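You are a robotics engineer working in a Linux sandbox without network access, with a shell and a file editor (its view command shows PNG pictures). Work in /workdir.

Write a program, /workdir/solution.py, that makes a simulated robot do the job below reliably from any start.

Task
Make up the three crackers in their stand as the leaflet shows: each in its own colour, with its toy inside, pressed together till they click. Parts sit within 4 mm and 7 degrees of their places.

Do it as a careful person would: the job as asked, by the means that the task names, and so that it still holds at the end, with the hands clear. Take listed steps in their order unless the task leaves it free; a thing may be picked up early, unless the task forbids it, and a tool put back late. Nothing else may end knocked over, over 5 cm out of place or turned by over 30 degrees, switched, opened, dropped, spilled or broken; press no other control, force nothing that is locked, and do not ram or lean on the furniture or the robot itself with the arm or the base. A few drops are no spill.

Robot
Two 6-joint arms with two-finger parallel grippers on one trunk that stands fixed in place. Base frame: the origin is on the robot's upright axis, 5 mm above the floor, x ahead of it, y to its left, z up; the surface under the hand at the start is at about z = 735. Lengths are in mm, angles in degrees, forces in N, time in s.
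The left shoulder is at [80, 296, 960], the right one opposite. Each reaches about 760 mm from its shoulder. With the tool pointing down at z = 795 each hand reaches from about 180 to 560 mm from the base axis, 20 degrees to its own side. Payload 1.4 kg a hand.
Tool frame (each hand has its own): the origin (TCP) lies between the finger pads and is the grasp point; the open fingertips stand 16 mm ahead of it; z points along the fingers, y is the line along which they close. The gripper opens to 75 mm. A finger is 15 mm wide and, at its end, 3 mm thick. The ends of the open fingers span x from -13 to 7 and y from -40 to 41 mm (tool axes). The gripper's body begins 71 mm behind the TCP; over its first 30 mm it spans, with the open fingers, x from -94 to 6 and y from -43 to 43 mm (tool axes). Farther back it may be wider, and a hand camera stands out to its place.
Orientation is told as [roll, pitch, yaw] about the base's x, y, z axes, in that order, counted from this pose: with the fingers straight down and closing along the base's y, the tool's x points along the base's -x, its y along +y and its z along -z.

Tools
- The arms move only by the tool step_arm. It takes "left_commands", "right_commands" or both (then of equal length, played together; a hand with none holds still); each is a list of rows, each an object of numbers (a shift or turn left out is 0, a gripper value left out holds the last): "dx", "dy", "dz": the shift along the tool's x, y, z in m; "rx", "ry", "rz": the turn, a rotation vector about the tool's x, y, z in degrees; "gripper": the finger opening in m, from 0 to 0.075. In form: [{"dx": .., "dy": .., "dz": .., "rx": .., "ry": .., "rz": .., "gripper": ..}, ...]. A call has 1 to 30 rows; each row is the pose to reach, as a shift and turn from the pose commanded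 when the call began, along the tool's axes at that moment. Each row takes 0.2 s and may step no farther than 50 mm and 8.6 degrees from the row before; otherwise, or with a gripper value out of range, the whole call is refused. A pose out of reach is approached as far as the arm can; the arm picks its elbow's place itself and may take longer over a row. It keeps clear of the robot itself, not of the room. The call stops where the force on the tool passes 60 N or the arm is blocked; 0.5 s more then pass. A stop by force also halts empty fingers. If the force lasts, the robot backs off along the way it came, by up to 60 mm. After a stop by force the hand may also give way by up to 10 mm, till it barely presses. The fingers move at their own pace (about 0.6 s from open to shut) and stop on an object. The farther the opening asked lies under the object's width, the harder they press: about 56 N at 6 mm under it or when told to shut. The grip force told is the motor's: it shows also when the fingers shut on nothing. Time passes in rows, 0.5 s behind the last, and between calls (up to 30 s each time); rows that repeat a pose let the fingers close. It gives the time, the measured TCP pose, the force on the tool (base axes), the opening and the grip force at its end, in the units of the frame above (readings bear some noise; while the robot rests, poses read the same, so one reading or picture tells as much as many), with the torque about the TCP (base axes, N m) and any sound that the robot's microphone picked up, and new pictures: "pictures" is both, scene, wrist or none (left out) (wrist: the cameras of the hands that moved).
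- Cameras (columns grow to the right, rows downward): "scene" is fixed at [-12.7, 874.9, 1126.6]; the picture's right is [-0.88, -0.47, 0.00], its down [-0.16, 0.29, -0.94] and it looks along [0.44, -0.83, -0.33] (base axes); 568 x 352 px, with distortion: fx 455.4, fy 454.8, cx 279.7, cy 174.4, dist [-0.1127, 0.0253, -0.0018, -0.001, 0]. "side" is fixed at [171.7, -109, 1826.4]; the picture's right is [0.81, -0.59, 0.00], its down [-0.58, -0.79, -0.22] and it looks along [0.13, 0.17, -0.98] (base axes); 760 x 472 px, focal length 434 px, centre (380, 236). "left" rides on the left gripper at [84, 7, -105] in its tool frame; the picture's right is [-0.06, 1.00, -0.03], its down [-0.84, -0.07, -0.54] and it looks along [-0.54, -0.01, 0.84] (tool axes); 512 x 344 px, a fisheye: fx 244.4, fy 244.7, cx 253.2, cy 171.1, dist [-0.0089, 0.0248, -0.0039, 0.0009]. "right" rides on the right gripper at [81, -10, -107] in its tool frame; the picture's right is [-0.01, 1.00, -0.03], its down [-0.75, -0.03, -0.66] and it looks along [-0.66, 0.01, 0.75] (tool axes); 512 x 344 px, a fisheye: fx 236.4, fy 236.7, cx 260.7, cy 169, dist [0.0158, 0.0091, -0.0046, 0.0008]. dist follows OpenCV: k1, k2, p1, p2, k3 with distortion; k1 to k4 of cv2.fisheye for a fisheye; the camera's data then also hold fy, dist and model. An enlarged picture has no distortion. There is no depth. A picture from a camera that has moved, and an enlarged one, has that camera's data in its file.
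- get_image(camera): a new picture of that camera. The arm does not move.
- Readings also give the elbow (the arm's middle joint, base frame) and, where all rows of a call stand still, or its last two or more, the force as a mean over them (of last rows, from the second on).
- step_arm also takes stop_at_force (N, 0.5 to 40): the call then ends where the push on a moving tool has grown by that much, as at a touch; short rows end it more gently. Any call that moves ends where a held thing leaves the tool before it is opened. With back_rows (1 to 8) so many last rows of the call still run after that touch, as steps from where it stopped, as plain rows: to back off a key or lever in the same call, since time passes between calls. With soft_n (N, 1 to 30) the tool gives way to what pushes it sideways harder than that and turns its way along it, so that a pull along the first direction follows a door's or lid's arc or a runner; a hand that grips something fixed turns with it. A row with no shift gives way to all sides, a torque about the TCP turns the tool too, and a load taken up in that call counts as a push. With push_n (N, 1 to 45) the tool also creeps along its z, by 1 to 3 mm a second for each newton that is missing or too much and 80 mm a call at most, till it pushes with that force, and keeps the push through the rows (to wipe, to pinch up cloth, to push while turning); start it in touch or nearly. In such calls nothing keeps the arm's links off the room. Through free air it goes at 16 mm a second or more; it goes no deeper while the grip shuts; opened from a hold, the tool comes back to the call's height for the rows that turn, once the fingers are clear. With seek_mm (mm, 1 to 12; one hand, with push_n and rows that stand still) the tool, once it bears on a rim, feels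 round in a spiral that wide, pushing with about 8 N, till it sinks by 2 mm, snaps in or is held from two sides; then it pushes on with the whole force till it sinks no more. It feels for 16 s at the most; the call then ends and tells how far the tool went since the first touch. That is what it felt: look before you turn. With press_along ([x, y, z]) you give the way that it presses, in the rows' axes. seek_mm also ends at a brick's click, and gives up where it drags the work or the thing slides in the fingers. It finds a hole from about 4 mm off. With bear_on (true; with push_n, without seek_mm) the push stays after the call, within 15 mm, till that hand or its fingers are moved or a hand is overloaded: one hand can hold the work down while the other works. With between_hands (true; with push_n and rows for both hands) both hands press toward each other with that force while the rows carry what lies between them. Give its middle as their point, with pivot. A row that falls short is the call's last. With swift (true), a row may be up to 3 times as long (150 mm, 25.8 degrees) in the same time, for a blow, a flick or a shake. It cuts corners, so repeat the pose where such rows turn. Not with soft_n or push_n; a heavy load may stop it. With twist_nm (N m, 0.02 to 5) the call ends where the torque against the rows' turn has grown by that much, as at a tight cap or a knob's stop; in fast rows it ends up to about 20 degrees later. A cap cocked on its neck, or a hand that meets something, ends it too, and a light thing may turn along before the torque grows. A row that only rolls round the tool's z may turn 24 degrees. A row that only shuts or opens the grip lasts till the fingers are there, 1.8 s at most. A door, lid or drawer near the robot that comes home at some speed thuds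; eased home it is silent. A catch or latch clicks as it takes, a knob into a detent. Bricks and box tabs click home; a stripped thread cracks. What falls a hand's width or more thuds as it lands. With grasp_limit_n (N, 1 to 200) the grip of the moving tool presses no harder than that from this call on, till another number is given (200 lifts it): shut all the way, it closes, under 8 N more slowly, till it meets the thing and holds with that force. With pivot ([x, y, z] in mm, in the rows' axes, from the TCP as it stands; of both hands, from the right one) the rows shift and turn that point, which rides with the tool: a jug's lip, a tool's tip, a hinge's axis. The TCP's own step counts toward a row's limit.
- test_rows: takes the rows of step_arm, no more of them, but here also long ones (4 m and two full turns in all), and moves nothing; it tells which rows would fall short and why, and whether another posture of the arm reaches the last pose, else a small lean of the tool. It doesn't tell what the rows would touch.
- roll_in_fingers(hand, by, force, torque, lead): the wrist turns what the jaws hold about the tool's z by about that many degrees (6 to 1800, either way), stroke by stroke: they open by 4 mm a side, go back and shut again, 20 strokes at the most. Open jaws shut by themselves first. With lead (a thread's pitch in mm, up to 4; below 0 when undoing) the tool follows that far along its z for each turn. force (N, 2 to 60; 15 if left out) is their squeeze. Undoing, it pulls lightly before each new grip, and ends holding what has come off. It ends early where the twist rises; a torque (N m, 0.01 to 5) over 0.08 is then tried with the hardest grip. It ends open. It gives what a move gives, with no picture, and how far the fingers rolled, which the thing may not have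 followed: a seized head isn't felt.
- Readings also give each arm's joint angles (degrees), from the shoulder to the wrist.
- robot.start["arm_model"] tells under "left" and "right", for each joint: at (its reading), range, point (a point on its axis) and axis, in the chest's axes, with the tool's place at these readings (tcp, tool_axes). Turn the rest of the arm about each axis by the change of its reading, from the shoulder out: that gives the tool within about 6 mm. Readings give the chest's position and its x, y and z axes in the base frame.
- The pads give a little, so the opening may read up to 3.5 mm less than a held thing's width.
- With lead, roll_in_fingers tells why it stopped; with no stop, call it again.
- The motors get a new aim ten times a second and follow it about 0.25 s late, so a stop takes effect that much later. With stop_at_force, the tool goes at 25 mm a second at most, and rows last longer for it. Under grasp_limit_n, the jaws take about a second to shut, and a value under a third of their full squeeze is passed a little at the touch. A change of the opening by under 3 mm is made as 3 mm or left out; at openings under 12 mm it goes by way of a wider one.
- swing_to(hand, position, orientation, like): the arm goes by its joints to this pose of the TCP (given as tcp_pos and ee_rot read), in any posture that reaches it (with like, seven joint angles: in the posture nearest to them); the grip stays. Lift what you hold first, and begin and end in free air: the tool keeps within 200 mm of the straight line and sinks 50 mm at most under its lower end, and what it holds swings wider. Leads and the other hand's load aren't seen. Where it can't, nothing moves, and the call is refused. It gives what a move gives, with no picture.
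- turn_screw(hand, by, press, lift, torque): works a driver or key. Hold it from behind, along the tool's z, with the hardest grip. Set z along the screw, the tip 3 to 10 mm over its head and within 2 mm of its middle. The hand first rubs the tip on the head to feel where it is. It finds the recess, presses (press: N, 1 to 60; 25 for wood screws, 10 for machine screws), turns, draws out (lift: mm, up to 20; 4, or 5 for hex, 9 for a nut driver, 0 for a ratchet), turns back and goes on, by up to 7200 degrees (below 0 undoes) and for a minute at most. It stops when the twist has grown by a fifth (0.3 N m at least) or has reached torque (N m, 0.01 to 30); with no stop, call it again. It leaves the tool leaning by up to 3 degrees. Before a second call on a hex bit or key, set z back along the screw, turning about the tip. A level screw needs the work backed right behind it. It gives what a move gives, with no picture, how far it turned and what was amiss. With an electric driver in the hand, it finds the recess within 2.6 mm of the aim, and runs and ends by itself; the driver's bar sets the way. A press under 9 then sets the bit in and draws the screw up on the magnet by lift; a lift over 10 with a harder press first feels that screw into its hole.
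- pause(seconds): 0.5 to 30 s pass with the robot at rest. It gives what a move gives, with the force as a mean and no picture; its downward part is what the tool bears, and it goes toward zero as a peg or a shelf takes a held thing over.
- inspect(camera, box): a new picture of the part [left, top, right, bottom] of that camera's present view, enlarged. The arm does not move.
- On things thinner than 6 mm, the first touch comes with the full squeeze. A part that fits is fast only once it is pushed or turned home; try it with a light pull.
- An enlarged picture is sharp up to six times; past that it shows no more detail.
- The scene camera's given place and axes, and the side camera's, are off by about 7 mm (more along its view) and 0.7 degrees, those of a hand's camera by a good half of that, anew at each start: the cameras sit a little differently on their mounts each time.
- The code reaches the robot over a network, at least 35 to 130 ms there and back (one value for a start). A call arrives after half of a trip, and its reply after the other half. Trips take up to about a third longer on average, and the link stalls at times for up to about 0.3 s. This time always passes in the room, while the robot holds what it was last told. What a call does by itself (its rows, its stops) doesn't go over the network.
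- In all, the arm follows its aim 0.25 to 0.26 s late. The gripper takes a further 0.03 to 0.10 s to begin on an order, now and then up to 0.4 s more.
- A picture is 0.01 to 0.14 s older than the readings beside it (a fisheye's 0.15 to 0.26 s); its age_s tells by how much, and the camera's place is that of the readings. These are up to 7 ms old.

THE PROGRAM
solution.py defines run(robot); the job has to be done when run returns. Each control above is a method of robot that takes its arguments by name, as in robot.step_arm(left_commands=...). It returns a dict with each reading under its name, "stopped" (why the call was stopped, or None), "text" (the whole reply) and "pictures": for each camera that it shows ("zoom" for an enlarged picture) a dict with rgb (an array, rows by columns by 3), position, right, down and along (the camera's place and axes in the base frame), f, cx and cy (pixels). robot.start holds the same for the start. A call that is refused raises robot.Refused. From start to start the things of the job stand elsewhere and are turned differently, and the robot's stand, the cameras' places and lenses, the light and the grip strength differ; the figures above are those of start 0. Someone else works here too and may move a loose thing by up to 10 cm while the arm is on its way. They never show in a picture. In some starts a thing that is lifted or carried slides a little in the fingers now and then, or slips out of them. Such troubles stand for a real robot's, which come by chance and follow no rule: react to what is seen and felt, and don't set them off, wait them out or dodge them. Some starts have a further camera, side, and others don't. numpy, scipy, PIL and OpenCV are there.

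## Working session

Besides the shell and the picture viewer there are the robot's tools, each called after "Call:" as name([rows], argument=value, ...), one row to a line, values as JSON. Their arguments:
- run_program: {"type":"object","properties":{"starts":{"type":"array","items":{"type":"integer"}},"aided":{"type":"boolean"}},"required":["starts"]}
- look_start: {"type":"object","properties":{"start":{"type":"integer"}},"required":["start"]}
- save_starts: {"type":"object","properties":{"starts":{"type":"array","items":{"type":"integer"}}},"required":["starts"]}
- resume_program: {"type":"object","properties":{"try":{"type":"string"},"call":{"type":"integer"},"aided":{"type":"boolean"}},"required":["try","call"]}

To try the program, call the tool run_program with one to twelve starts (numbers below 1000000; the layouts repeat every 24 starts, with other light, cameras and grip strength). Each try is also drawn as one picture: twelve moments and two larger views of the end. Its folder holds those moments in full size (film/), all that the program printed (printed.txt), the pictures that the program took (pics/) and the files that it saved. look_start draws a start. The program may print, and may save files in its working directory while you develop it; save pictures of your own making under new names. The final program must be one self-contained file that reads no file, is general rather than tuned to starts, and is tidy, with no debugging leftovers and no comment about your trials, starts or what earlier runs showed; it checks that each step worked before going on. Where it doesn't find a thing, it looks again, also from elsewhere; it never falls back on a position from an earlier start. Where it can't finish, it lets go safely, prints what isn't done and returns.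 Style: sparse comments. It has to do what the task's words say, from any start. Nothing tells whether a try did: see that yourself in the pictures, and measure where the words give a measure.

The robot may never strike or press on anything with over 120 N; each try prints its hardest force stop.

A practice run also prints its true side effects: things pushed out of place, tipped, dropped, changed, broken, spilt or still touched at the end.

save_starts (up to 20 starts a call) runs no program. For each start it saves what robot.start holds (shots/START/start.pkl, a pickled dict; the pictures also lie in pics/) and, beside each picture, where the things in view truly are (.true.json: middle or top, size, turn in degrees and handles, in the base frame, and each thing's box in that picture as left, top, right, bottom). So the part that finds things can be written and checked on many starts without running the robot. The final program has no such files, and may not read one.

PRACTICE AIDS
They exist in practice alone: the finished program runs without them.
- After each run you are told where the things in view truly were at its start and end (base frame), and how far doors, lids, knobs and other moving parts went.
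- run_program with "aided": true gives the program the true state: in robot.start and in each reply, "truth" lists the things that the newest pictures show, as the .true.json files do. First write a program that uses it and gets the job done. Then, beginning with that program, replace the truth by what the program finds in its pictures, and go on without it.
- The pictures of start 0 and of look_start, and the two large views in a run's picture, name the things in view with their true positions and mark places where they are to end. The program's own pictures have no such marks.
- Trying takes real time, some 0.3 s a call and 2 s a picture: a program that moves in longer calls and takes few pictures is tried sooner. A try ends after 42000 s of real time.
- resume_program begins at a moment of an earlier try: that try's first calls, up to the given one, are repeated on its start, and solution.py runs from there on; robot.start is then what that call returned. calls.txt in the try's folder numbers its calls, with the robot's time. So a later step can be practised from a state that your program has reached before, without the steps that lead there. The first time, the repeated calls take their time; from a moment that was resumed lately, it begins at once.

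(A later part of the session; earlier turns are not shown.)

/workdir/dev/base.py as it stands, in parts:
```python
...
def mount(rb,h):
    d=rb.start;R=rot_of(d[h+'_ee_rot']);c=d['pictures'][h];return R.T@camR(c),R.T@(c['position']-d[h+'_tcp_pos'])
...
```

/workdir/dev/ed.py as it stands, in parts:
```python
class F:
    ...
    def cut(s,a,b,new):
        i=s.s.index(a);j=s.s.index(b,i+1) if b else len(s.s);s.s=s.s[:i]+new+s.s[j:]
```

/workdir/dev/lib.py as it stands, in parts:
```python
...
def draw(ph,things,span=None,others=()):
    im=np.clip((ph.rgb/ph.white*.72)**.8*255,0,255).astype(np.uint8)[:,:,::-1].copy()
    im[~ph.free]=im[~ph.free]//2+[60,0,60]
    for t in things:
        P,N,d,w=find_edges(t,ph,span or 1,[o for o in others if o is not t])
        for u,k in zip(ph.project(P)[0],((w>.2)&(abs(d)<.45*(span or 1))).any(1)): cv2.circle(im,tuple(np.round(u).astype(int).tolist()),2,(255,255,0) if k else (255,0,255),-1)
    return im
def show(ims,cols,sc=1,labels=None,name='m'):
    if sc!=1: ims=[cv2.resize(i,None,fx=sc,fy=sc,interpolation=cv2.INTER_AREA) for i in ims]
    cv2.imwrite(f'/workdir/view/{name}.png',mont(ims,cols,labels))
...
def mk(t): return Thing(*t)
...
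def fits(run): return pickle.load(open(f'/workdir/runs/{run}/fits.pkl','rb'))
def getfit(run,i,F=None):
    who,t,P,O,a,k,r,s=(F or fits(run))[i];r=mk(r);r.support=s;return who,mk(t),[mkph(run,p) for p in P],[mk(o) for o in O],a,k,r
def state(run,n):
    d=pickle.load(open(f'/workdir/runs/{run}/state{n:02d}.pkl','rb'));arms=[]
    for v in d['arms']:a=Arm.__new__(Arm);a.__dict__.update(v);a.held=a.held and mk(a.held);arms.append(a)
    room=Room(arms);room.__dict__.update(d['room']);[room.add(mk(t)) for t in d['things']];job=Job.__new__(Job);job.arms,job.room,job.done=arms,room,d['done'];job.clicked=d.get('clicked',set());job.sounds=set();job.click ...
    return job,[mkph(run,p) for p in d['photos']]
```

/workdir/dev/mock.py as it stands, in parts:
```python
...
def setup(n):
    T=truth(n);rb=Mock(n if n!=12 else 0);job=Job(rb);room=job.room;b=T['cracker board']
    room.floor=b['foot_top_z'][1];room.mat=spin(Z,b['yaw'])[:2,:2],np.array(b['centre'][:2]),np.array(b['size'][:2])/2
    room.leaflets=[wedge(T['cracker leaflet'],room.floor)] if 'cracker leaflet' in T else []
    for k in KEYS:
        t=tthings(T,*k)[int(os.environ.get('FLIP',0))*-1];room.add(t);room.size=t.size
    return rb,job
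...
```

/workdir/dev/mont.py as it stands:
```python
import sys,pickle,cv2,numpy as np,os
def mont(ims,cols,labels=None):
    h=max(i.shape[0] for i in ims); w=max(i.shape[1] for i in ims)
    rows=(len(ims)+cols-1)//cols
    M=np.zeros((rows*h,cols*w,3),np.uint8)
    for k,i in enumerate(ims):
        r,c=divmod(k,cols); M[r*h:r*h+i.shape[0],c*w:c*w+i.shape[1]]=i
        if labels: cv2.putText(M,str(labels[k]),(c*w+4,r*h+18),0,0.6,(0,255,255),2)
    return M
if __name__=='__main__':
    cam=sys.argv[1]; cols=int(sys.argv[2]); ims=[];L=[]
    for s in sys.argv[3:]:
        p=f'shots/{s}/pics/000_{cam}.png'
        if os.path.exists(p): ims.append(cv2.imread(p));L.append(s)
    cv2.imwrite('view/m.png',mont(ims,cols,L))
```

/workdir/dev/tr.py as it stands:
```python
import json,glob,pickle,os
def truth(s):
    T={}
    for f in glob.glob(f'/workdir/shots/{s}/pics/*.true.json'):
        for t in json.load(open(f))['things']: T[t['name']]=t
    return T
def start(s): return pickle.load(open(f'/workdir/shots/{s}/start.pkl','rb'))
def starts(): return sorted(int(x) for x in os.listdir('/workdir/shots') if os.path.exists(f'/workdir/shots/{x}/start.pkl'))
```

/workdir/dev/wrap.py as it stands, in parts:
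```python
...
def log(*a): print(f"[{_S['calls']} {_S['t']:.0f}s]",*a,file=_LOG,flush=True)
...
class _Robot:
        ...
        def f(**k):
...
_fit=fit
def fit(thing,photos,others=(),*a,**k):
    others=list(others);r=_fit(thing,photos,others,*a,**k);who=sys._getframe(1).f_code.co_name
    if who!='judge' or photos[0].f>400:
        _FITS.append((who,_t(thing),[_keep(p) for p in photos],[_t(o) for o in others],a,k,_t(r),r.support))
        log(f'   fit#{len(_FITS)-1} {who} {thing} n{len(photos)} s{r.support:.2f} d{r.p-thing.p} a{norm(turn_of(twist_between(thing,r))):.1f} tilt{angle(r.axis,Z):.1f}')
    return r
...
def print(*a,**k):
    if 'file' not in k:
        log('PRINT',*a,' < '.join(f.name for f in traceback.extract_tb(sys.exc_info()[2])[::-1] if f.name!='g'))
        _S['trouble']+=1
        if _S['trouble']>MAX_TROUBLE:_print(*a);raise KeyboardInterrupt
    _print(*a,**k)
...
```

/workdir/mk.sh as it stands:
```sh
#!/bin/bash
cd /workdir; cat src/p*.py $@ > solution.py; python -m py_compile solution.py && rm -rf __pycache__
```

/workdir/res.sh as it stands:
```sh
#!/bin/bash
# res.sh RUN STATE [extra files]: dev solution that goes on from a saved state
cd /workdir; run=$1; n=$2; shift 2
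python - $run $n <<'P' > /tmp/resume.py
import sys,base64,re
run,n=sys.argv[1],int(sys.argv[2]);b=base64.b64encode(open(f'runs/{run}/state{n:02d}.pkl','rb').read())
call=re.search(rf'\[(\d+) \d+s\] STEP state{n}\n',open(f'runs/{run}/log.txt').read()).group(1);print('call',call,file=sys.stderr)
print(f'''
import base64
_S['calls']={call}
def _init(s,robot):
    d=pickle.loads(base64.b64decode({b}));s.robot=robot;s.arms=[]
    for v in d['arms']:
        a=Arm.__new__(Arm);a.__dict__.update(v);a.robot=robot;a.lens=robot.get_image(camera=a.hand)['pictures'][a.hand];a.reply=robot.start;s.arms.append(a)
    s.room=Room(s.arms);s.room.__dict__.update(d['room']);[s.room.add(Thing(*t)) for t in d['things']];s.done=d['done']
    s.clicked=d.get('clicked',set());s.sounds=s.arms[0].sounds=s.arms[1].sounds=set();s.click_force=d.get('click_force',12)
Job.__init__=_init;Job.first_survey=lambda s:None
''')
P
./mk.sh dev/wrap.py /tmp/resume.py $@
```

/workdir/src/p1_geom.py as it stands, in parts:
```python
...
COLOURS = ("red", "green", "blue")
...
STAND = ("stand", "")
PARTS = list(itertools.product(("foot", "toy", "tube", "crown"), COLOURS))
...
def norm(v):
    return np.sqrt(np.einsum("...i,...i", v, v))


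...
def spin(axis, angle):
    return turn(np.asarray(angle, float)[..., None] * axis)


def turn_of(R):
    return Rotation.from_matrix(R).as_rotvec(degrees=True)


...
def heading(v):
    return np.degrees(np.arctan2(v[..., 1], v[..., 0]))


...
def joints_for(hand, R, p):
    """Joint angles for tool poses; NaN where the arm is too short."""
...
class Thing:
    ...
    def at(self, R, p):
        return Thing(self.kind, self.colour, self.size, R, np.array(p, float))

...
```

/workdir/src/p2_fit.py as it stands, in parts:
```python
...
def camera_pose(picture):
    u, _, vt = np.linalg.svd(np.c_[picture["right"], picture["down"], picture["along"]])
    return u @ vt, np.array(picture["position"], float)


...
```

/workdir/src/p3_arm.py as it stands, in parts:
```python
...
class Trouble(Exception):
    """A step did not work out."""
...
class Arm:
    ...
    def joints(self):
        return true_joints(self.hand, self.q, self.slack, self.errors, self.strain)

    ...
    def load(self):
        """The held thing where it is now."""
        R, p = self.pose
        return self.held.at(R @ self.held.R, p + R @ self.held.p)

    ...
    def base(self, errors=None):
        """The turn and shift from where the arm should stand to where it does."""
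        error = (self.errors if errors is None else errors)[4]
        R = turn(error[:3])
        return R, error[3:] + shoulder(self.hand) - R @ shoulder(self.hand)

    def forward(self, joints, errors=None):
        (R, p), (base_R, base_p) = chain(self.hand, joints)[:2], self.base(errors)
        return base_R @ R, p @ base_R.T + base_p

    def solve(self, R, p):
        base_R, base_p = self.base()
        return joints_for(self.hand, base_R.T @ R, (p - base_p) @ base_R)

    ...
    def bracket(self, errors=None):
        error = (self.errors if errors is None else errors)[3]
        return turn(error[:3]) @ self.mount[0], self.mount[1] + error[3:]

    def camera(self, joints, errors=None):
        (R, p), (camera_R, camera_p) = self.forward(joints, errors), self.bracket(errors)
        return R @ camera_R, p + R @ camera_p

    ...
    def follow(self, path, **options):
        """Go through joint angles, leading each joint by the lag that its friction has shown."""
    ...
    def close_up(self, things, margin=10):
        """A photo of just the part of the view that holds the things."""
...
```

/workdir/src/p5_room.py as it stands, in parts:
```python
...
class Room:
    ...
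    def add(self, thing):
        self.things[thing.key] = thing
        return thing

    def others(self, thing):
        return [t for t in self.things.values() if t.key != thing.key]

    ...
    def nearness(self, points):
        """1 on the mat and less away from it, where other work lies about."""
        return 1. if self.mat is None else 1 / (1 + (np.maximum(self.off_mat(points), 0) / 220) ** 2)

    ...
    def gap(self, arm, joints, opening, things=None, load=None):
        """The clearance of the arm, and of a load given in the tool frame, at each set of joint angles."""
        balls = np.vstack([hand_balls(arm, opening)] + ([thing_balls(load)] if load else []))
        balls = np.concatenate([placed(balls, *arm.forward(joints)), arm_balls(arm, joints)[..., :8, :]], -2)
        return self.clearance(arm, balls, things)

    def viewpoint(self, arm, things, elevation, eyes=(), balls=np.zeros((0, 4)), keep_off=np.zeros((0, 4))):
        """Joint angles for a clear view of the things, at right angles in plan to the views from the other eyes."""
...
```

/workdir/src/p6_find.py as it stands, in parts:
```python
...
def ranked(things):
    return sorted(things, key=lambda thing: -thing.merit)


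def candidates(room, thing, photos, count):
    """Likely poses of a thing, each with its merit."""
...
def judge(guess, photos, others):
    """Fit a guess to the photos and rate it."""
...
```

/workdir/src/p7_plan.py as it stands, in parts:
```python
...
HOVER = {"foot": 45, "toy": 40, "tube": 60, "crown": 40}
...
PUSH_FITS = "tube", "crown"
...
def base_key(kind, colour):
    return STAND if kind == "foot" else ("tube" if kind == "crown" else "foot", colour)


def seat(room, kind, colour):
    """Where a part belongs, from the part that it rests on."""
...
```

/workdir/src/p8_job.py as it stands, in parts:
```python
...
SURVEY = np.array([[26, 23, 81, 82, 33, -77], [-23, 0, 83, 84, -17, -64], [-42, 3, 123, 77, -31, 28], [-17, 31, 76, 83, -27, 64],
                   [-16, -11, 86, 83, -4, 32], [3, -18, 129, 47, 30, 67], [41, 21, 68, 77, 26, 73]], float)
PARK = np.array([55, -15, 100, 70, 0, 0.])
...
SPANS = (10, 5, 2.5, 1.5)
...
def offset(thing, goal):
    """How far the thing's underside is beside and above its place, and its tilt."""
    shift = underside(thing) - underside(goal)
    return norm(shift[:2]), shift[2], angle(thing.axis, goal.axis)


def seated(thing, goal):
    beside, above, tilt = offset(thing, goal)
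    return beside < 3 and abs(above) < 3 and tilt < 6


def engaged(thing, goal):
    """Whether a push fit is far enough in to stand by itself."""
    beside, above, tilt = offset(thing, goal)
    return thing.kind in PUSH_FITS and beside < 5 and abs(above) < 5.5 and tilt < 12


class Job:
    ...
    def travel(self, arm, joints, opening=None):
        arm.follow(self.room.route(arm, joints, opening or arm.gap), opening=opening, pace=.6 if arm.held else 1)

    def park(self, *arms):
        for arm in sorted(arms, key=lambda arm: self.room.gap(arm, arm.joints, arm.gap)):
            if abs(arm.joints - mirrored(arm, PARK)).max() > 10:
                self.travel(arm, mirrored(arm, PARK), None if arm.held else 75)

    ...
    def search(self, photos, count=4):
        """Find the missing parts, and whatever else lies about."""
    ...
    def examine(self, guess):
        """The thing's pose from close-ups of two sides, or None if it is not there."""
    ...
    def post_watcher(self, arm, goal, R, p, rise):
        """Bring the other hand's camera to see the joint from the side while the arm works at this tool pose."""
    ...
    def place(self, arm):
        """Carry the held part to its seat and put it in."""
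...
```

```bash
cd /workdir/dev && sed -n 1,60p lib.py | cut -c1-220; grep 'tamping' ../runs/014_start{0,7,10}/log.txt | cut -c20-120
```

```text
import os;os.environ["OPENBLAS_NUM_THREADS"]="1"
import glob,sys,pickle,os,time
for _f in sorted(glob.glob('/workdir/src/p*.py')): exec(compile(open(_f).read(),_f,'exec'))
from mont import mont
np.set_printoptions(precision=2,suppress=True,linewidth=170)
def draw(ph,things,span=None,others=()):
    im=np.clip((ph.rgb/ph.white*.72)**.8*255,0,255).astype(np.uint8)[:,:,::-1].copy()
    im[~ph.free]=im[~ph.free]//2+[60,0,60]
    for t in things:
        P,N,d,w=find_edges(t,ph,span or 1,[o for o in others if o is not t])
        for u,k in zip(ph.project(P)[0],((w>.2)&(abs(d)<.45*(span or 1))).any(1)): cv2.circle(im,tuple(np.round(u).astype(int).tolist()),2,(255,255,0) if k else (255,0,255),-1)
    return im
def show(ims,cols,sc=1,labels=None,name='m'):
    if sc!=1: ims=[cv2.resize(i,None,fx=sc,fy=sc,interpolation=cv2.INTER_AREA) for i in ims]
    cv2.imwrite(f'/workdir/view/{name}.png',mont(ims,cols,labels))
class Replay:
    def __init__(s,run): s.L=pickle.load(open(f'/workdir/runs/{run}/log.pkl','rb'));s.start=s.L[0][2]
    def inspect(s,**k): return s.cur
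def replay(run):
    rb=Replay(run);arms=[Arm(rb,h,set()) for h in SIDE];P=[];T={}
    for n,k,o in rb.L:
        for t in o.get('truth') or []:T.setdefault(t['name'],t)
        if 'left_tcp_pos' in o:
            for a in arms:a.read(o)
        if n=='inspect' and k['camera'] in SIDE:
            rb.cur=o;ph=arms[k['camera']=='right'].photo(k['box']);ph.box=k['box'];P.append(ph)
    return arms,P,T
S6=[0,1,2,3,5,6,7,8,9,10,11,36]
def tname(kind,c): return 'cracker stand' if kind=='stand' else {'red':'wooden die','green':'little brass bell','blue':'toy toadstool'}[c] if kind=='toy' else f'{c} cracker {kind}'
KEYS=[('stand','')]+[(k,c) for k in('foot','toy','tube','crown') for c in COLOURS]
def tthings(T,k,c):
    t=T.get(tname(k,c));s=T['cracker stand']['size'][0]/260
    return [] if t is None else [Thing(k,c,s,spin(Z,t['yaw'])@spin(X,g*t['tilt']),np.array(t['centre'],float)) for g in((1,-1) if t['tilt'] else (1,))]
def cached(s):
    arms,P,T,pts=pickle.load(open(f'/tmp/c{s}.pkl','rb'));R,t=pickle.load(open(f'/tmp/al{s}.pkl','rb'));W=[p for p in P if p.box==WIDE_VIEW]
    for a in arms:a.white=find_white([p for p in W if p.arm is a])
    for p in P:p.white=p.arm.white
    true=lambda k:[x.at(R.T@x.R,(x.p-t)@R) for x in tthings(T,*k)]
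    return arms,P,W,T,pts,true
def crop(ph,p,r,n=96,img=None):
    u,d=ph.project(p);h=r*ph.f/d
    im=np.clip((ph.rgb/ph.white*.72)**.8*255,0,255).astype(np.uint8)[:,:,::-1] if img is None else img
    return cv2.warpAffine(im,np.array([[2*h/n,0,u[0]-h],[0,2*h/n,u[1]-h]]),(n,n),flags=cv2.INTER_CUBIC|cv2.WARP_INVERSE_MAP)
def mk(t): return Thing(*t)
def mkph(run,d):
    im=cv2.imread(f'/workdir/runs/{run}/p{d["id"]:03d}.png',-1);p=Photo.__new__(Photo);p.rgb=im[:,:,2::-1].copy();p.free=im[:,:,3]>230;p.__dict__.update(d);return p
def fits(run): return pickle.load(open(f'/workdir/runs/{run}/fits.pkl','rb'))
def getfit(run,i,F=None):
    who,t,P,O,a,k,r,s=(F or fits(run))[i];r=mk(r);r.support=s;return who,mk(t),[mkph(run,p) for p in P],[mk(o) for o in O],a,k,r
def state(run,n):
    d=pickle.load(open(f'/workdir/runs/{run}/state{n:02d}.pkl','rb'));arms=[]
    for v in d['arms']:a=Arm.__new__(Arm);a.__dict__.update(v);a.held=a.held and mk(a.held);arms.append(a)
    room=Room(arms);room.__dict__.update(d['room']);[room.add(mk(t)) for t in d['things']];job=Job.__new__(Job);job.arms,job.room,job.done=arms,room,d['done'];job.clicked=d.get('clicked',set());job.sounds=set();job.click
    return job,[mkph(run,p) for p in d['photos']]
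log.txt:[522 806s]   tamping left lean 25 [-3.2 51.7 41.3 61.2  9.3 28.7]
log.txt:[563 864s]   tamping left lean 25 [-4.  49.5 45.7 57.9  7.5 23.9]
log.txt:[681 1022s]   tamping left lean 25 [-12.6  46.8  50.7  63.7  17.7  52.9]
log.txt:[707 1065s]   tamping left lean 30 [-11.4  43.2  57.9  59.   23.2  58. ]
log.txt:[797 1196s]   tamping left lean 20 [-26.1  43.8  55.2  59.6   7.5  28.7]
log.txt:[881 1322s]   tamping left lean 25 [-25.4  38.2  52.3  62.1   6.7  20.1]
log.txt:[964 1449s]   tamping left lean 25 [-14.8  42.   45.5  64.4   2.8  12.7]
log.txt:[1072 1626s]   tamping left lean 30 [-4.6 44.  43.2 59.5  0.8  7.3]
log.txt:[1118 1687s]   tamping left lean 30 [-5.  43.8 43.8 58.9 -0.9  5.1]
log.txt:[1158 1742s]   tamping left lean 31 [-4.2 43.5 44.3 58.3  2.7 10.9]
log.txt:[1198 1798s]   tamping left lean 40 [ 2.1 45.1 44.  62.4 29.5 50.2]
log.txt:[553 828s]   tamping left lean 15 [-22.3  33.5  76.8  55.7   1.8   3.4]
log.txt:[636 947s]   tamping left lean 15 [-32.5  39.   67.7  59.4   1.8   3.4]
log.txt:[714 1055s]   tamping left lean 20 [-12.6  30.5  81.6  56.1 -13.7 -45.2]
log.txt:[788 1164s]   tamping left lean 15 [-22.   33.5  64.2  68.3   2.3   4.3]
log.txt:[872 1279s]   tamping left lean 20 [-32.6  33.1  65.3  62.9  -2.5  -9.5]
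log.txt:[947 1383s]   tamping left lean 20 [-11.9  26.5  75.7  59.9  -5.1 -15.3]
/log.txt:[385 562s]   tamping left lean 15 [-38.7  29.3  76.7  54.7   2.4   0.9]
/log.txt:[526 774s]   tamping right lean 15 [33.5 26.9 81.1 54.8 -1.7  3.8]
/log.txt:[607 887s]   tamping right lean 10 [21.3 21.9 88.  57.9 -4.1 -9.8]
/log.txt:[676 996s]   tamping right lean 20 [34.2 21.8 75.  61.3  1.4 10.5]
```

```bash
cd /workdir/dev && cat > t_err.py <<'P'
from lib import *
run=sys.argv[1];hand=int(sys.argv[2]);F=fits(run);job,_=state(run,3);arm=job.arms[hand];last=None
for i,(who,t,P,O,a,k,r,s) in enumerate(F):
    t,r=mk(t),mk(r)
    if len(P)==1 and s>.55 and (who in('tamp','grasp') or who=='compare' and a[1][3]==.3):
        bR,bp=arm.bracket();R=P[0]['R']@bR.T;p=P[0]['p']-R@bp;q=arm.solve(R,p)
        if (P[0]['white']==arm.white).all() and (last is None or abs(q-last).max()>12):
            last=q;print(i,who[:4],str(t)[:9].ljust(9),q.round().astype(int),(r.p-t.p).round(1),'f%.0f'%P[0]['f'],P[0]['centre'].round())
P
python t_err.py 014_start0 0
```

```text
12 gras blue foot [ 29  30  97  44   2 -33] [ 0.4 -0.8 -0.1] f942 [309. 427.]
16 comp stand     [-26  44  74  43   0   0] [ 0.5 -0.1  0.2] f368 [288. 313.]
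33 gras green foo [-44  18 115  29  -2 -11] [0.2 0.6 0.2] f936 [315. 414.]
37 comp stand     [-15  46  70  45   1   4] [-0.3 -0.1 -0. ] f367 [290. 316.]
54 gras red foot  [  6  14 121  34 -15 -49] [-0.6 -0.  -0.4] f935 [319. 412.]
58 comp stand     [-5 53 58 50 -1 -4] [-0.1 -1.1  0.4] f368 [288. 313.]
85 gras toadstool [-55  45  80  35   1  -3] [-0.1  0.8 -0.1] f1840 [336. 482.]
89 comp blue foot [-26  41  72  48   1   3] [-0.3  0.6  0.3] f544 [302. 368.]
106 gras bell      [-37  64  61   9  16  11] [-0.4  1.7 -0.7] f1816 [399. 410.]
117 comp green foo [14 50 74 47 45 -8] [-0.2  1.2  0.6] f587 [501. 521.]
135 gras die       [-53  40  96  55 -15  55] [ 0.3 -1.  -0.1] f1910 [448. 520.]
139 comp red foot  [-16  58  49  72 -19 101] [3.1 1.2 1.1] f1026 [286. 251.]
161 gras red tube  [-43  49  94  64 -29  43] [ 0.3 -1.1 -0.3] f754 [317. 466.]
165 comp red foot  [ 0 26 95 15 19 18] [-1.7 -0.3 -0.7] f353 [290. 351.]
176 comp red foot  [  0  31 101   2  19  17] [-1.1  0.3 -0.9] f353 [288. 351.]
183 tamp red tube  [-3 52 39 68 12 26] [7.3 9.  4. ] f749 [333. 536.]
195 gras green tub [ 38  50  80  70   2 -40] [ 0.8 -0.4  0.1] f718 [299. 398.]
199 comp green foo [-30  28 122 -41 -52 -14] [-2.  -0.7  0.2] f348 [322. 353.]
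230 comp green foo [-30  38 123 -53 -52 -14] [-1.4 -0.2 -0.1] f349 [315. 353.]
237 tamp green tub [-12  47  46  73  20  51] [4.6 3.2 1.8] f790 [317. 518.]
249 gras blue tube [ 31  -6 158   7  33  55] [-1.3 -0.8  0.3] f780 [326. 365.]
253 comp blue foot [-46  52  75  54 -59  90] [1.  1.8 0.7] f515 [305. 215.]
271 tamp blue tube [-25  46  48  69  10  27] [ 2.  -0.   1.5] f792 [332. 522.]
283 comp blue tube [ 12   0 137  -4  56 -57] [-1.2 -1.7 -1.3] f611 [264. 467.]
298 tamp blue crow [-25  42  41  74   9  18] [2.3 2.3 0.7] f850 [321. 526.]
310 comp green tub [ 29  50  92  59  72 -95] [-3.8 -1.5 -1.9] f564 [159. 519.]
325 tamp green cro [-14  45  37  75   5  11] [7.4 6.1 3.2] f837 [318. 494.]
334 gras red crown [-53  29 101  21   1   1] [ 0.6  4.  -1.5] f929 [325. 400.]
338 comp red tube  [-4 45 43 63  2  3] [-0.5 -0.7  1.5] f362 [290. 358.]
348 comp red tube  [-5 41 59 51  2  3] [-2.1 -0.7  0.4] f400 [290. 368.]
360 tamp red crown [-4 47 36 70  3  5] [6.6 8.4 4.3] f808 [320. 501.]
378 tamp red crown [ 3 49 34 73 31 48] [5.8 5.9 4.5] f753 [339. 540.]
```

```bash
cd /workdir/dev && python - <<'P'
from lib import *
run='014_start0';F=fits(run);ims=[]
for i in 357,360,183:
    who,t,P,O,a,k,r=getfit(run,i,F);print(i,who,t,t.p,r.p,P[0].p)
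    ims.append(draw(P[0],[t]+[o for o in O if o.colour=='red' and o.kind!='toy' or o.kind=='stand'],others=O+[t]))
show(ims,3,.6)
P
grep -n 'fit#35[4-9]\|fit#36[0-5]' ../runs/014_start0/log.txt | cut -c1-120
```

```text
357 compare red tube [589.91 255.56 859.37] [588.04 255.61 859.44] [ 434.22  286.72 1054.61]
360 tamp red crown [589.76 255.74 931.06] [596.32 264.1  935.31] [ 460.44  291.03 1063.39]
183 tamp red tube [589.56 255.01 859.57] [596.91 263.96 863.53] [ 490.3   330.06 1012.73]
663:[1054 1593s]    fit#354 compare red crown n1 s0.70 d[ 0.4 -0.9  0.2] a0.5 tilt0.4
664:[1054 1593s]    fit#355 compare red tube n1 s0.75 d[ 0.   0.1 -0.5] a0.3 tilt0.1
666:[1059 1598s]    fit#356 compare red crown n1 s0.82 d[-1.3  0.5  1.2] a0.2 tilt0.2
667:[1059 1598s]    fit#357 compare red tube n1 s0.84 d[-1.9  0.1  0.1] a0.2 tilt0.1
668:[1059 1598s]    fit#358 compare red crown n1 s0.76 d[ 0.2 -0.7  1.1] a0.4 tilt0.4
669:[1059 1598s]    fit#359 compare red tube n1 s0.86 d[-0.5  0.6 -0.8] a0.2 tilt0.1
674:[1065 1619s]    fit#360 tamp red crown n1 s0.79 d[6.6 8.4 4.3] a0.8 tilt0.5
675:[1071 1624s]    fit#361 tamp red crown n1 s0.82 d[-1.3 -1.4  0.1] a0.1 tilt0.4
691:[1092 1646s]    fit#362 compare red crown n1 s0.80 d[3.3 6.6 5.8] a0.1 tilt0.1
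692:[1092 1646s]    fit#363 compare red tube n1 s0.90 d[4.8 6.3 3.5] a0.1 tilt0.0
693:[1092 1646s]    fit#364 compare red crown n1 s0.79 d[-1.6 -0.5  1.1] a0.6 tilt0.6
694:[1092 1646s]    fit#365 compare red tube n1 s0.90 d[-1.3  2.6 -0.4] a0.2 tilt0.1
```

View /workdir/view/m.png

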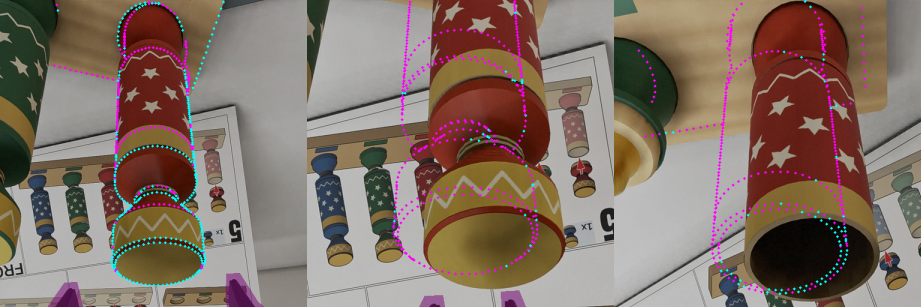

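```bash
cd /workdir/dev && ls ../runs/014_start0/pics | wc -l; ls ../runs/014_start0/pics | tail -3; python - <<'P'
from lib import *
import json
run='014_start0';F=fits(run);job,_=state(run,3);arm=job.arms[0]
J=[json.load(open(f)) for f in sorted(glob.glob(f'../runs/{run}/pics/*.json'))];print(len(J),J[-1])
for i in 338,348,357,360,361,362,183,184,271,325:
    P=F[i][2][0];c=[j for j in J if abs(j['f']-P['f'])<.2 and abs(j['cx']-.5-P['centre'][0])<.2 and norm(np.array(j['position'])-P['p'])<50]
    if not c:print(i,'none');continue
    R,p=camera_pose(c[0]);R=R@arm.mount[0].T;p=p-R@arm.mount[1];q=joints_for('left',R,p)
    bR,bp=arm.bracket();R=P['R']@bR.T;p=P['p']-R@bp;print(i,len(c),q,arm.solve(R,p)-q)
P
```

```text
466
992_zoom.png
999_zoom.json
999_zoom.png
233 {'position': [447.0, 170.3, 875.8], 'right': [0.0593, 0.9983, 0.0048], 'down': [-0.6469, 0.0348, 0.7618], 'along': [0.7603, -0.0483, 0.6477], 'f': 339.3, 'cx': 215.0, 'cy': 348.4, 'age_s': 0.214}
338 1 [-5.13 44.42 41.47 60.17 -0.9   4.63] [ 0.82  0.79  1.49  2.89  2.98 -1.53]
348 1 [-5.65 39.73 57.73 48.25 -1.01  4.75] [ 1.01  0.82  1.34  3.03  2.98 -1.55]
357 1 [-5.42 33.12 57.81 54.23 -0.81  4.76] [ 0.81  0.86  1.28  3.04  2.96 -1.59]
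360 1 [-5.23 45.8  34.67 66.91  0.24  6.75] [ 1.06  0.96  1.1   3.06  2.91 -1.6 ]
361 1 [-4.4  46.24 36.44 63.8   0.74  7.82] [ 1.05  0.88  1.28  3.02  2.97 -1.58]
362 1 [-3.71 40.64 36.35 68.47  0.71  7.75] [ 0.85  0.75  1.51  2.89  2.98 -1.57]
183 1 [-4.44 50.91 38.   64.51  8.64 27.64] [ 1.14  0.97  1.14  3.09  2.88 -1.54]
184 1 [-3.33 52.73 37.89 63.97  9.25 28.73] [ 1.05  0.97  1.18  3.04  2.85 -1.51]
271 1 [-26.14  45.52  46.56  65.67   7.4   28.49] [ 1.09  0.92  1.22  2.96  2.85 -1.61]
325 1 [-15.52  44.25  36.23  71.75   2.47  12.39] [ 1.05  0.89  1.22  2.98  2.93 -1.58]
```

```bash
cd /workdir && cat > dev/x3.py <<'P'

def _work(self):
    room,arm=self.room,self.arms[0];stand=room.things[STAND]
    def look(q,op=75,tr=False):
        q=np.array(q,float)
        self.travel(arm,q,op) if tr else arm.follow(q,opening=op)
        ph=arm.close_up([stand]);r=_fit(stand,[ph],room.others(stand),(20,10,5,2.5,1.5),(12,12,12,2,2,2))
        log('LOOK',q,op,(r.p-stand.p),turn_of(r.R@stand.R.T),'%.2f'%r.support,arm.force,arm.q)
    look([-4,45,43,63,2,3],tr=True)
    for q in [-4,47,36,70,3,5],[-4,45,43,63,2,3],[-4,45,43,70,2,3],[-4,45,36,63,2,3],[-4,45,30,70,2,3],[-4,45,43,63,20,3],[-4,45,43,63,2,3],[-4,45,43,63,-20,3],[-4,45,43,63,2,3],[-4,45,43,63,2,50],[-4,45,43,63,2,3]:look(q)
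    look([-4,45,43,63,2,3],18)
    self.park(arm);look([-4,47,36,70,3,5],18,True);look([-4,45,43,63,2,3],18)
    self.park(arm);look([-4,45,43,63,2,3],18,True)
Job.work=_work
P
grep -n 'STEP state[2-5]$' runs/014_start0/log.txt; ./res.sh 014_start0 2 dev/x3.py
```

```text
15:[64 124s] STEP state2
48:[100 183s] STEP state3
81:[146 250s] STEP state4
129:[209 332s] STEP state5call 64
```

Call:
resume_program(try="014_start0", call=64, aided=true)

```text
start 0: the program ran to its end; ended at 184 s after 53 calls; force stops 0; side effects: none; picture: runs/015_start0/film.png
truly, at the start (base frame, mm): cracker stand middle [549.0, 174.0, 755.0], turned -116.0 degrees; red cracker foot middle [411.0, 362.0, 780.0], turned -139.0 degrees; wooden die middle [402.0, -299.0, 747.0], turned 138.0 degrees; green cracker foot middle [352.0, 46.0, 780.0], turned 146.0 degrees; little brass bell middle [583.0, -154.0, 759.0], turned -86.0 degrees; blue cracker foot middle [441.0, 459.0, 776.0], turned 128.0 degrees; toy toadstool middle [366.0, -109.0, 759.0], turned 127.0 degrees; red cracker tube middle [366.0, 249.0, 768.0], turned -4.0 degrees; red cracker crown middle [571.0, -215.0, 768.0], turned 142.0 degrees; green cracker tube middle [349.0, 457.0, 766.0], turned 167.0 degrees; green cracker crown middle [482.0, -129.0, 768.0], turned -9.0 degrees; blue cracker tube middle [324.0, 345.0, 767.0], turned -120.0 degrees; blue cracker crown middle [347.0, -54.0, 768.0], turned 177.0 degrees; cracker board middle [463.0, 85.0, 740.0], turned -90.0 degrees; brass candle cup middle [581.0, -437.0, 761.0], turned -93.0 degrees; brass candle cup middle [579.0, -525.0, 761.0], turned -93.0 degrees
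truly, at the end (base frame, mm): cracker stand middle [549.0, 174.0, 755.0], turned -116.0 degrees; red cracker foot middle [411.0, 362.0, 780.0], turned -139.0 degrees; wooden die middle [402.0, -299.0, 747.0], turned 138.0 degrees; green cracker foot middle [352.0, 46.0, 780.0], turned 146.0 degrees; little brass bell middle [583.0, -154.0, 759.0], turned -86.0 degrees; blue cracker foot middle [441.0, 459.0, 776.0], turned 128.0 degrees; toy toadstool middle [366.0, -109.0, 759.0], turned 127.0 degrees; red cracker tube middle [366.0, 249.0, 768.0], turned -4.0 degrees; red cracker crown middle [571.0, -215.0, 768.0], turned 142.0 degrees; green cracker tube middle [349.0, 457.0, 766.0], turned 167.0 degrees; green cracker crown middle [482.0, -129.0, 768.0], turned -9.0 degrees; blue cracker tube middle [324.0, 345.0, 767.0], turned -120.0 degrees; blue cracker crown middle [347.0, -54.0, 768.0], turned 177.0 degrees
Not in place: red foot, green foot, blue foot, die, bell, toadstool, red tube, green tube, blue tube, red crown, green crown, blue crown.
```

```bash
cd /workdir; grep LOOK runs/015_start0/log.txt | sed 's/^\[[0-9]* [0-9]*s\] LOOK//; s/  */ /g' | cut -c1-130
```

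```text
 [-4. 45. 43. 63. 2. 3.] 75 [7.1 5.4 3.4] [ 0.1 -0.1 0.4] 0.88 [-3.4 0.1 -1.3] [-5.1 44.5 41.4 60.3 -0.8 4.7]
 [-4. 47. 36. 70. 3. 5.] 75 [10. 5.2 5. ] [ 0. -0.4 0.4] 0.86 [-3.4 0.5 -2. ] [-4.9 45.8 35.2 66.7 0.3 6.7]
 [-4. 45. 43. 63. 2. 3.] 75 [6.5 4.6 4. ] [ 0.1 -0.1 0.5] 0.87 [ 3.8 -0.4 1.1] [-5.2 44.9 42.1 59.9 -1.3 4.3]
 [-4. 45. 43. 70. 2. 3.] 75 [7.2 4.3 4.1] [-0. -0.3 0.4] 0.82 [-2.4 0.3 -1.6] [-5. 44.4 40.2 68. -1. 4.7]
 [-4. 45. 36. 63. 2. 3.] 75 [9.9 5.1 6.1] [ 0. -0.4 0.5] 0.80 [0.6 0.4 0.1] [-4.9 44. 34.1 60.2 -1.1 4.4]
 [-4. 45. 30. 70. 2. 3.] 75 [11.3 7.2 6.4] [ 0.1 -0.3 0.5] 0.95 [-0.8 0.2 -1. ] [-5. 44. 31.3 65.8 -0.9 4.7]
 [-4. 45. 43. 63. 20. 3.] 75 [7.3 5.5 3.7] [-0.1 -0.4 0.6] 0.95 [1.1 0.2 1.3] [-5.2 44.8 41.4 59.8 16.6 4.3]
 [-4. 45. 43. 63. 2. 3.] 75 [6.2 6.1 3.8] [ 0.1 -0.1 0.5] 0.86 [-0.1 -0.1 -0.6] [-5.2 44.2 42.3 60.6 -0.7 4.7]
 [ -4. 45. 43. 63. -20. 3.] 75 [6.7 5.8 4.1] [ 0.1 -0.1 0.6] 0.76 [-1.1 -0. -0.9] [ -5.1 44. 41.4 60. -22.7 4.5]
 [-4. 45. 43. 63. 2. 3.] 75 [6.5 5.1 3.3] [ 0. -0. 0.5] 0.86 [-1.1 -0.1 -0.4] [-5.2 44.1 42. 59.3 -1.2 4.7]
 [-4. 45. 43. 63. 2. 50.] 75 [7.1 5.8 3. ] [ 0.1 -0.3 0.5] 0.83 [-2.9 -0. -1.5] [-5.1 44.3 41.5 60.4 -0.7 51.3]
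 [-4. 45. 43. 63. 2. 3.] 75 [6.5 4.8 4. ] [ 0.1 -0.1 0.5] 0.87 [ 2.9 -0.1 0.9] [-5. 44.2 41.5 59.8 -1.2 5. ]
 [-4. 45. 43. 63. 2. 3.] 18 [6.5 3.9 4.3] [-0. -0.1 0.4] 0.86 [-0.8 -0.1 -1.1] [-4.9 44.2 41.5 60.5 -0.9 4.6]
 [-4. 47. 36. 70. 3. 5.] 18 [10.3 7.2 4.9] [ 0.1 -0.3 0.6] 0.84 [-4. 0.7 -2. ] [-4.9 46.1 35.4 66.7 0.1 6.6]
 [-4. 45. 43. 63. 2. 3.] 18 [6.6 5.1 3.9] [ 0.2 -0.1 0.5] 0.87 [ 3.5 -0.1 1. ] [-5.2 44.4 41.7 60. -0.9 4.4]
 [-4. 45. 43. 63. 2. 3.] 18 [7. 4.9 3.3] [-0.1 -0.2 0.4] 0.76 [-3.9 0.6 -1.8] [-5. 44.6 41.7 59.6 -1.3 4.7]
```

```bash
cd /workdir/dev && python - <<'P'
from lib import *
run='014_start0';F=fits(run);ims=[]
for i in 338,342,348:
    who,t,P,O,a,k,r=getfit(run,i,F);print(i,who,t,t.p,r.p,P[0].p)
    ims.append(draw(P[0],[t]+[o for o in O if o.kind!='toy'],others=O+[t]))
    st=[o for o in O if o.kind=='stand'][0];r=fit(st,P,[o for o in O if o is not st]+[t],(20,10,5,2.5,1.5),(12,12,12,2,2,2));print(st.p,r.p-st.p,r.support)
show(ims,3,.6)
for n in 2,3,4,5,9,13,20:print(n,state(run,n)[0].room.things[STAND].p,heading(state(run,n)[0].room.things[STAND].R[:,0]))
P
```

```text
338 compare red tube [593.66 257.64 859.37] [593.17 256.95 860.86] [ 466.52  286.18 1044.18]
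[540.44 173.75 754.53] [5.98 1.03 2.85] 0.9662921348314607
342 compare red crown [592.36 256.45 948.25] [592.38 256.45 948.24] [ 464.78  285.01 1022.89]
[540.44 173.75 754.53] [1.62 0.26 0.99] 0.9325842696629213
348 compare red tube [590.55 256.42 859.37] [588.48 255.72 859.74] [ 461.24  284.66 1008.75]
[540.44 173.75 754.53] [ 1.16 -0.36  0.97] 0.9213483146067416
2 [540.1  173.59 754.17] -115.99897368186159
3 [540.77 173.22 754.17] -115.99897368186159
4 [541.67 173.43 754.17] -115.99897368186159
5 [541.14 173.26 754.17] -115.99897368186159
9 [540.44 173.75 754.53] -115.94947278410228
13 [540.44 173.75 754.53] -115.94947278410228
20 [540.44 173.75 754.53] -115.94947278410228
```

View /workdir/view/m.png

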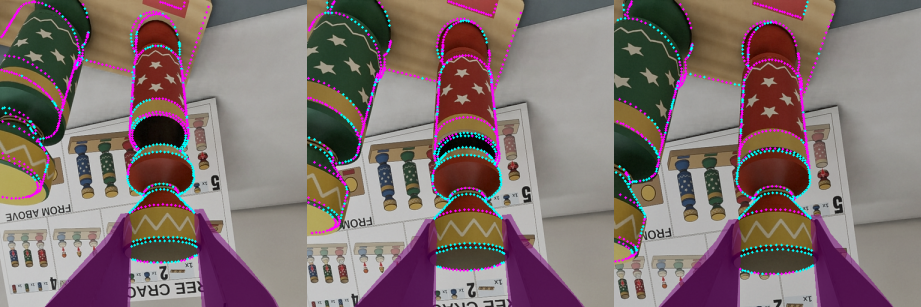

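```bash
cd /workdir && awk '/TAMP red crown/{p=1} p' runs/014_start0/log.txt | grep -v 'fit#\|STEP' | sed 's/^\[[0-9]* [0-9]*s\] *//; s/  */ /g; s/gap.*//; s/tilt \([0-9.]*\) F/t\1 F/' | awk '/^press/{ if ($2>=27||$2==0) print; next} {print}' | cut -c1-110
```

```text
== TAMP red crown
tamping left lean 30 [-4.6 44. 43.2 59.5 0.8 7.3]
press 27 [-2. -1.4 -7.2] t0.7 F [ 0.6 -0.6 23.6] 
press 30 [ -2.1 -1.8 -11.3] t1.1 F [-0.2 -0.8 25.6] 
press 0 [ 2.8 2.5 -1.4] t1.0 F [-2.1 0. -1.4] 
final [0.5 1.2 0.1]
CHECK red crown False clicked False TRUE [0. 0. 1.5] tilt 0 base [597.0, 256.0, 859.0] 0
== TAMP red crown
tamping left lean 30 [-5. 43.8 43.8 58.9 -0.9 5.1]
press 27 [ 0.1 -0.7 -7.8] t0.4 F [ 1.4 0.3 24.4] 
SOUND heard: snap
press 30 [ -0.5 -0.6 -13.3] t0.8 F [ 0.6 -0.7 27. ] 
press 0 [-2.1 0.5 -3.7] t0.4 F [-6.2 0.1 -2.7] 
final [0.1 0.2 0.1]
CHECK red crown False clicked True TRUE [ 0. 0. -0.5] tilt 0 base [597.0, 256.0, 859.0] 0
== TAMP red crown
tamping left lean 31 [-4.2 43.5 44.3 58.3 2.7 10.9]
press 27 [-0.5 -0.7 -8.5] t0.4 F [-2. -0.2 22.8] 
press 30 [ -1.4 -0.7 -14.2] t0.7 F [-2.2 0.2 24.4] 
press 0 [3.9 1.7 3.4] t1.8 F [ 4.6 -1.3 1.9] 
final [0.2 0.5 0.2]
CHECK red crown False clicked True TRUE [ 0. 0. -0.5] tilt 0 base [597.0, 256.0, 859.0] 0
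== TAMP red crown
tamping left lean 40 [ 2.1 45.1 44. 62.4 29.5 50.2]
press 27 [ 0.4 -0.4 -4.3] t0.2 F [ 1.2 -0.3 25.2] 
press 30 [ 0. 0.2 -8.8] t0.7 F [ 0.6 -0.2 26.2] 
press 33 [-0.3 -0.4 -9.7] t0.4 F [ 1.8 -0.1 30.6] 
press 36 [ -0.5 -0.8 -10. ] t0.4 F [ 0. -0.5 32.4] 
press 0 [-2.3 0.3 0.3] t0.5 F [-5.7 0.3 -1.2] 
final [0.1 0.1 0.5]
CHECK red crown True clicked True TRUE [ 0. 0. -0.5] tilt 0 base [596.0, 256.0, 859.0] 0
PRINT All three crackers are made up. 
END real 1919 cpu 184
```

```bash
cd /workdir/dev && cat ed.py && python - <<'P'
from ed import F
with F(7) as f:
    f.r("""            gap = np.minimum(gap, room.gap(arm, joints[1][k], 2 * thing.radius, things[:-1])) + width / 1000
""","""            gap = np.minimum(gap, shut) + width / 1000
""")
    f.r("""        for width in 2 * thing.radius + np.array([7, 11, 18]):
""","""        shut = room.gap(arm, joints[:2, k[0], k[1]], 2 * thing.radius, things[:-1]).min(0)
        for width in 2 * thing.radius + np.array([7, 11, 18]):
""")
    f.r('"bell": {13: 0}','"bell": {16.5: 0}')
with F(3) as f:
    f.r('("click", "pop")','("click", "pop", "thud")')
with F(8) as f:
    f.r("""def seated(thing, goal):
    beside, above, tilt = offset(thing, goal)
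    return beside < 3 and abs(above) < 3 and tilt < 6
""","""def seated(thing, goal, tolerance=3):
    beside, above, tilt = offset(thing, goal)
    return beside < tolerance and abs(above) < tolerance and tilt < 2 * tolerance
""")
    f.r("""    beside, above, tilt = offset(thing, goal)
    return thing.kind in PUSH_FITS and beside < 5 and abs(above) < 5.5 and tilt < 12
""","""    return thing.kind in PUSH_FITS and seated(thing, goal, 5.5)
""")
    f.cut("""        for known in [thing for key, thing in room.things.items() if key not in self.done]:""","""    def search(self""",'''        self.follow_stand(photos)
        for known in [thing for key, thing in room.things.items() if key not in self.done | {STAND}]:
            seen = room.add(judge(known, photos, room.others(known)))
            if seen.merit < .15 or norm(seen.p - known.p) > 6:
                del room.things[known.key]
        for colour in COLOURS:
            self.recheck(colour, photos)
        self.search(photos, 7 if thorough else 4)

    def follow_stand(self, photos):
        """Find the stand again, in case it has slid."""
        room, known = self.room, self.room.things[STAND]
        seen = judge(known, photos, room.others(known))
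        if seen.merit < .25:
            seen = ranked([seen] + candidates(room, known, photos, 4))[0]
        if seen.merit < .1:
            raise Trouble("the stand is nowhere to be seen")
        self.move_work((seen.p - known.p) * [1, 1, 0], heading(seen.R[:, 0]) - heading(known.R[:, 0]))

    def move_work(self, shift, yaw=0):
        """Note a new place for the stand and all that is built on it."""
        room, twist, middle = self.room, spin(Z, yaw), self.room.things[STAND].p
        for thing in [room.things[key] for key in self.done | {STAND}]:
            room.add(thing.at(twist @ thing.R, middle + shift + twist @ (thing.p - middle)))

    def recheck(self, colour, photos):
        """Go down a cracker to the first part that shows in its place. Those above it are no longer done."""
        room = self.room
        for key in [key for key in PARTS[::-1] if key[1] == colour and base_key(*key) in self.done | {STAND}]:
            goal = seat(room, *key)
            if key in self.done or key not in room.things:
                seen = judge(room.add(goal), photos, room.others(goal))
                if seen.merit < .25 or not seated(seen, goal):
                    seen = self.examine(goal) if key in self.done or seen.merit > .1 else None
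                if seen and key in self.done and seated(seen, goal, 4.5 if goal.kind == "toy" else 7):
                    return
                self.done.discard(key)
                del room.things[key]
                if seen:
                    room.add(seen)
            if key in room.things and engaged(room.things[key], goal):
                return

''')
    f.r("""        return seen if seen.support > (.62 if guess.kind == "toy" else .45) else None
""","""        least = {"die": .62, "bell": .72, "toadstool": .68}.get(str(guess), .45) + .2 * (1 - room.nearness(seen.p))
        return seen if seen.support > least else None
""")
    f.r("""            top = fit(thing, [photo], others, SPANS, (4, 4, 4, 2, 2, 2))
            under = fit(base, [photo], [t for t in others if t is not base] + [top], SPANS, (4, 4, 3, .3, .3, .7))
""","""            top = locate(thing, photo, others, (2, 2, 2))
            under = locate(base, photo, [t for t in others if t is not base] + [top], (.3, .3, .7))
""")
    f.r("""        room.add(base.at(base.R, base.p + shift * [.6, .6, 0]))
""","""        self.move_work(shift * [.6, .6, 0])
""")
    f.r("""class Job:
""",'''def locate(thing, photo, others, turns):
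    """Fit a thing close to where it is expected and, failing that, farther afield."""
    near = fit(thing, [photo], others, SPANS, (4, 4, 3.5) + turns)
    far = fit(thing, [photo], others, (20,) + SPANS, (12, 12, 8) + turns) if near.support < .55 else near
    return far if far.support > near.support + .1 else near


class Job:
''')
    f.r("way + 5 + force / 7","way + 8 + force / 3")
    f.r("""        watcher = self.post_watcher(arm, options.thing, R, p, HOVER[kind])
        self.travel(arm, arm.solve(R, p + Z * HOVER[kind]))
""","""        self.travel(arm, arm.solve(R, p + Z * HOVER[kind]))
        watcher = self.post_watcher(arm, options.thing, R, p, HOVER[kind])
""")
    f.r("""        watcher = self.post_watcher(arm, goal, R, plan.p, 30)
        self.travel(arm, arm.solve(R, plan.p + 30 * Z), 2 * thing.radius - 5.5 if thing.kind == "tube" else 18)
""","""        self.travel(arm, arm.solve(R, plan.p + 30 * Z), 2 * thing.radius - 5.5 if thing.kind == "tube" else 18)
        watcher = self.post_watcher(arm, goal, R, plan.p, 30)
""")
    f.r("""        try:
            self.travel(watcher, self.room.viewpoint(watcher, [joint], 25, [arm.camera(joints[1])[1]], hand, body), 75)
            return watcher
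        except Trouble:
            self.park(watcher)
""","""        for _ in range(2):
            with contextlib.suppress(Trouble):
                self.travel(watcher, self.room.viewpoint(watcher, [joint], 25, [arm.camera(joints[1])[1]], hand, body), 75)
                return watcher
        self.park(watcher)
""")
    f.r("""        raise Trouble(f"the {goal} does not go in")
""","""        self.room.mishaps[goal.key] += 2
        raise Trouble(f"the {goal} does not go in")
""")
    f.r("""        self.sounds.clear()
""","""        self.sounds -= {"click", "pop"}
""")
    f.r("""                self.park(*self.arms)
                troubles = 0
""","""                self.park(*self.arms)
                if "thud" in self.sounds:
                    raise Trouble("something was heard to fall")
                troubles = 0
""")
    f.r("""        room, photos = self.room, []
        for arm in self.arms:
            postures""","""        room, photos = self.room, []
        self.sounds.discard("thud")
        for arm in self.arms:
            postures""")
P
python - <<'P'
from lib import *
import mock
rb,job=mock.setup(0);L,Rr=job.arms
for q in list(SURVEY)+[[-25,32,42,84,15,-20],[15,28,45,85,-15,30],[-20,42,38,84,12,-25],[12,40,42,84,-14,30],PARK]:
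    q=np.array(q,float);R,p=L.forward(q);cR,cp=L.camera(q);v=cR@[0,-.25,1];print(q,p.round(),cp.round(),(cp+v*(750-cp[2])/v[2]).round())
P
```

```text
class F:
    def __init__(s,n):
        import glob;s.f=glob.glob(f'/workdir/src/p{n}_*.py')[0] if isinstance(n,int) else '/workdir/'+n;s.s=open(s.f).read()
    def __enter__(s):return s
    def __exit__(s,e,*a):
        if not e:open(s.f,'w').write(s.s)
    def r(s,a,b):
        assert a in s.s,a;s.s=s.s.replace(a,b)
    def cut(s,a,b,new):
        i=s.s.index(a);j=s.s.index(b,i+1) if b else len(s.s);s.s=s.s[:i]+new+s.s[j:]
[ 26.  23.  81.  82.  33. -77.] [ 425.  338. 1021.] [ 415.  325. 1155.] [457. 225. 750.]
[-23.   0.  83.  84. -17. -64.] [ 331.  196. 1076.] [ 235.  128. 1144.] [508. 329. 750.]
[-42.   3. 123.  77. -31.  28.] [242. 276. 957.] [ 214.  277. 1090.] [286. 395. 750.]
[-17.  31.  76.  83. -27.  64.] [430. 303. 981.] [ 427.  325. 1115.] [444. 389. 750.]
[-16. -11.  86.  83.  -4.  32.] [ 303.  266. 1110.] [ 214.  335. 1186.] [540. 185. 750.]
[  3. -18. 129.  47.  30.  67.] [324. 266. 957.] [274. 385. 995.] [456.  78. 750.]
[41. 21. 68. 77. 26. 73.] [ 387.  539. 1039.] [ 284.  609. 1091.] [631. 429. 750.]
[-25.  32.  42.  84.  15. -20.] [ 420.   67. 1087.] [ 317.  123. 1155.] [604. -88. 750.]
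[ 15.  28.  45.  85. -15.  30.] [ 438.  469. 1103.] [ 329.  459. 1182.] [660. 599. 750.]
[-20.  42.  38.  84.  12. -25.] [ 467.   95. 1031.] [ 364.  126. 1113.] [586.  20. 750.]
[ 12.  40.  42.  84. -14.  30.] [ 479.  452. 1031.] [ 381.  453. 1125.] [599. 532. 750.]
[ 55. -15. 100.  70.   0.   0.] [ 203.  507. 1063.] [ 126.  412. 1123.] [340. 710. 750.]
```

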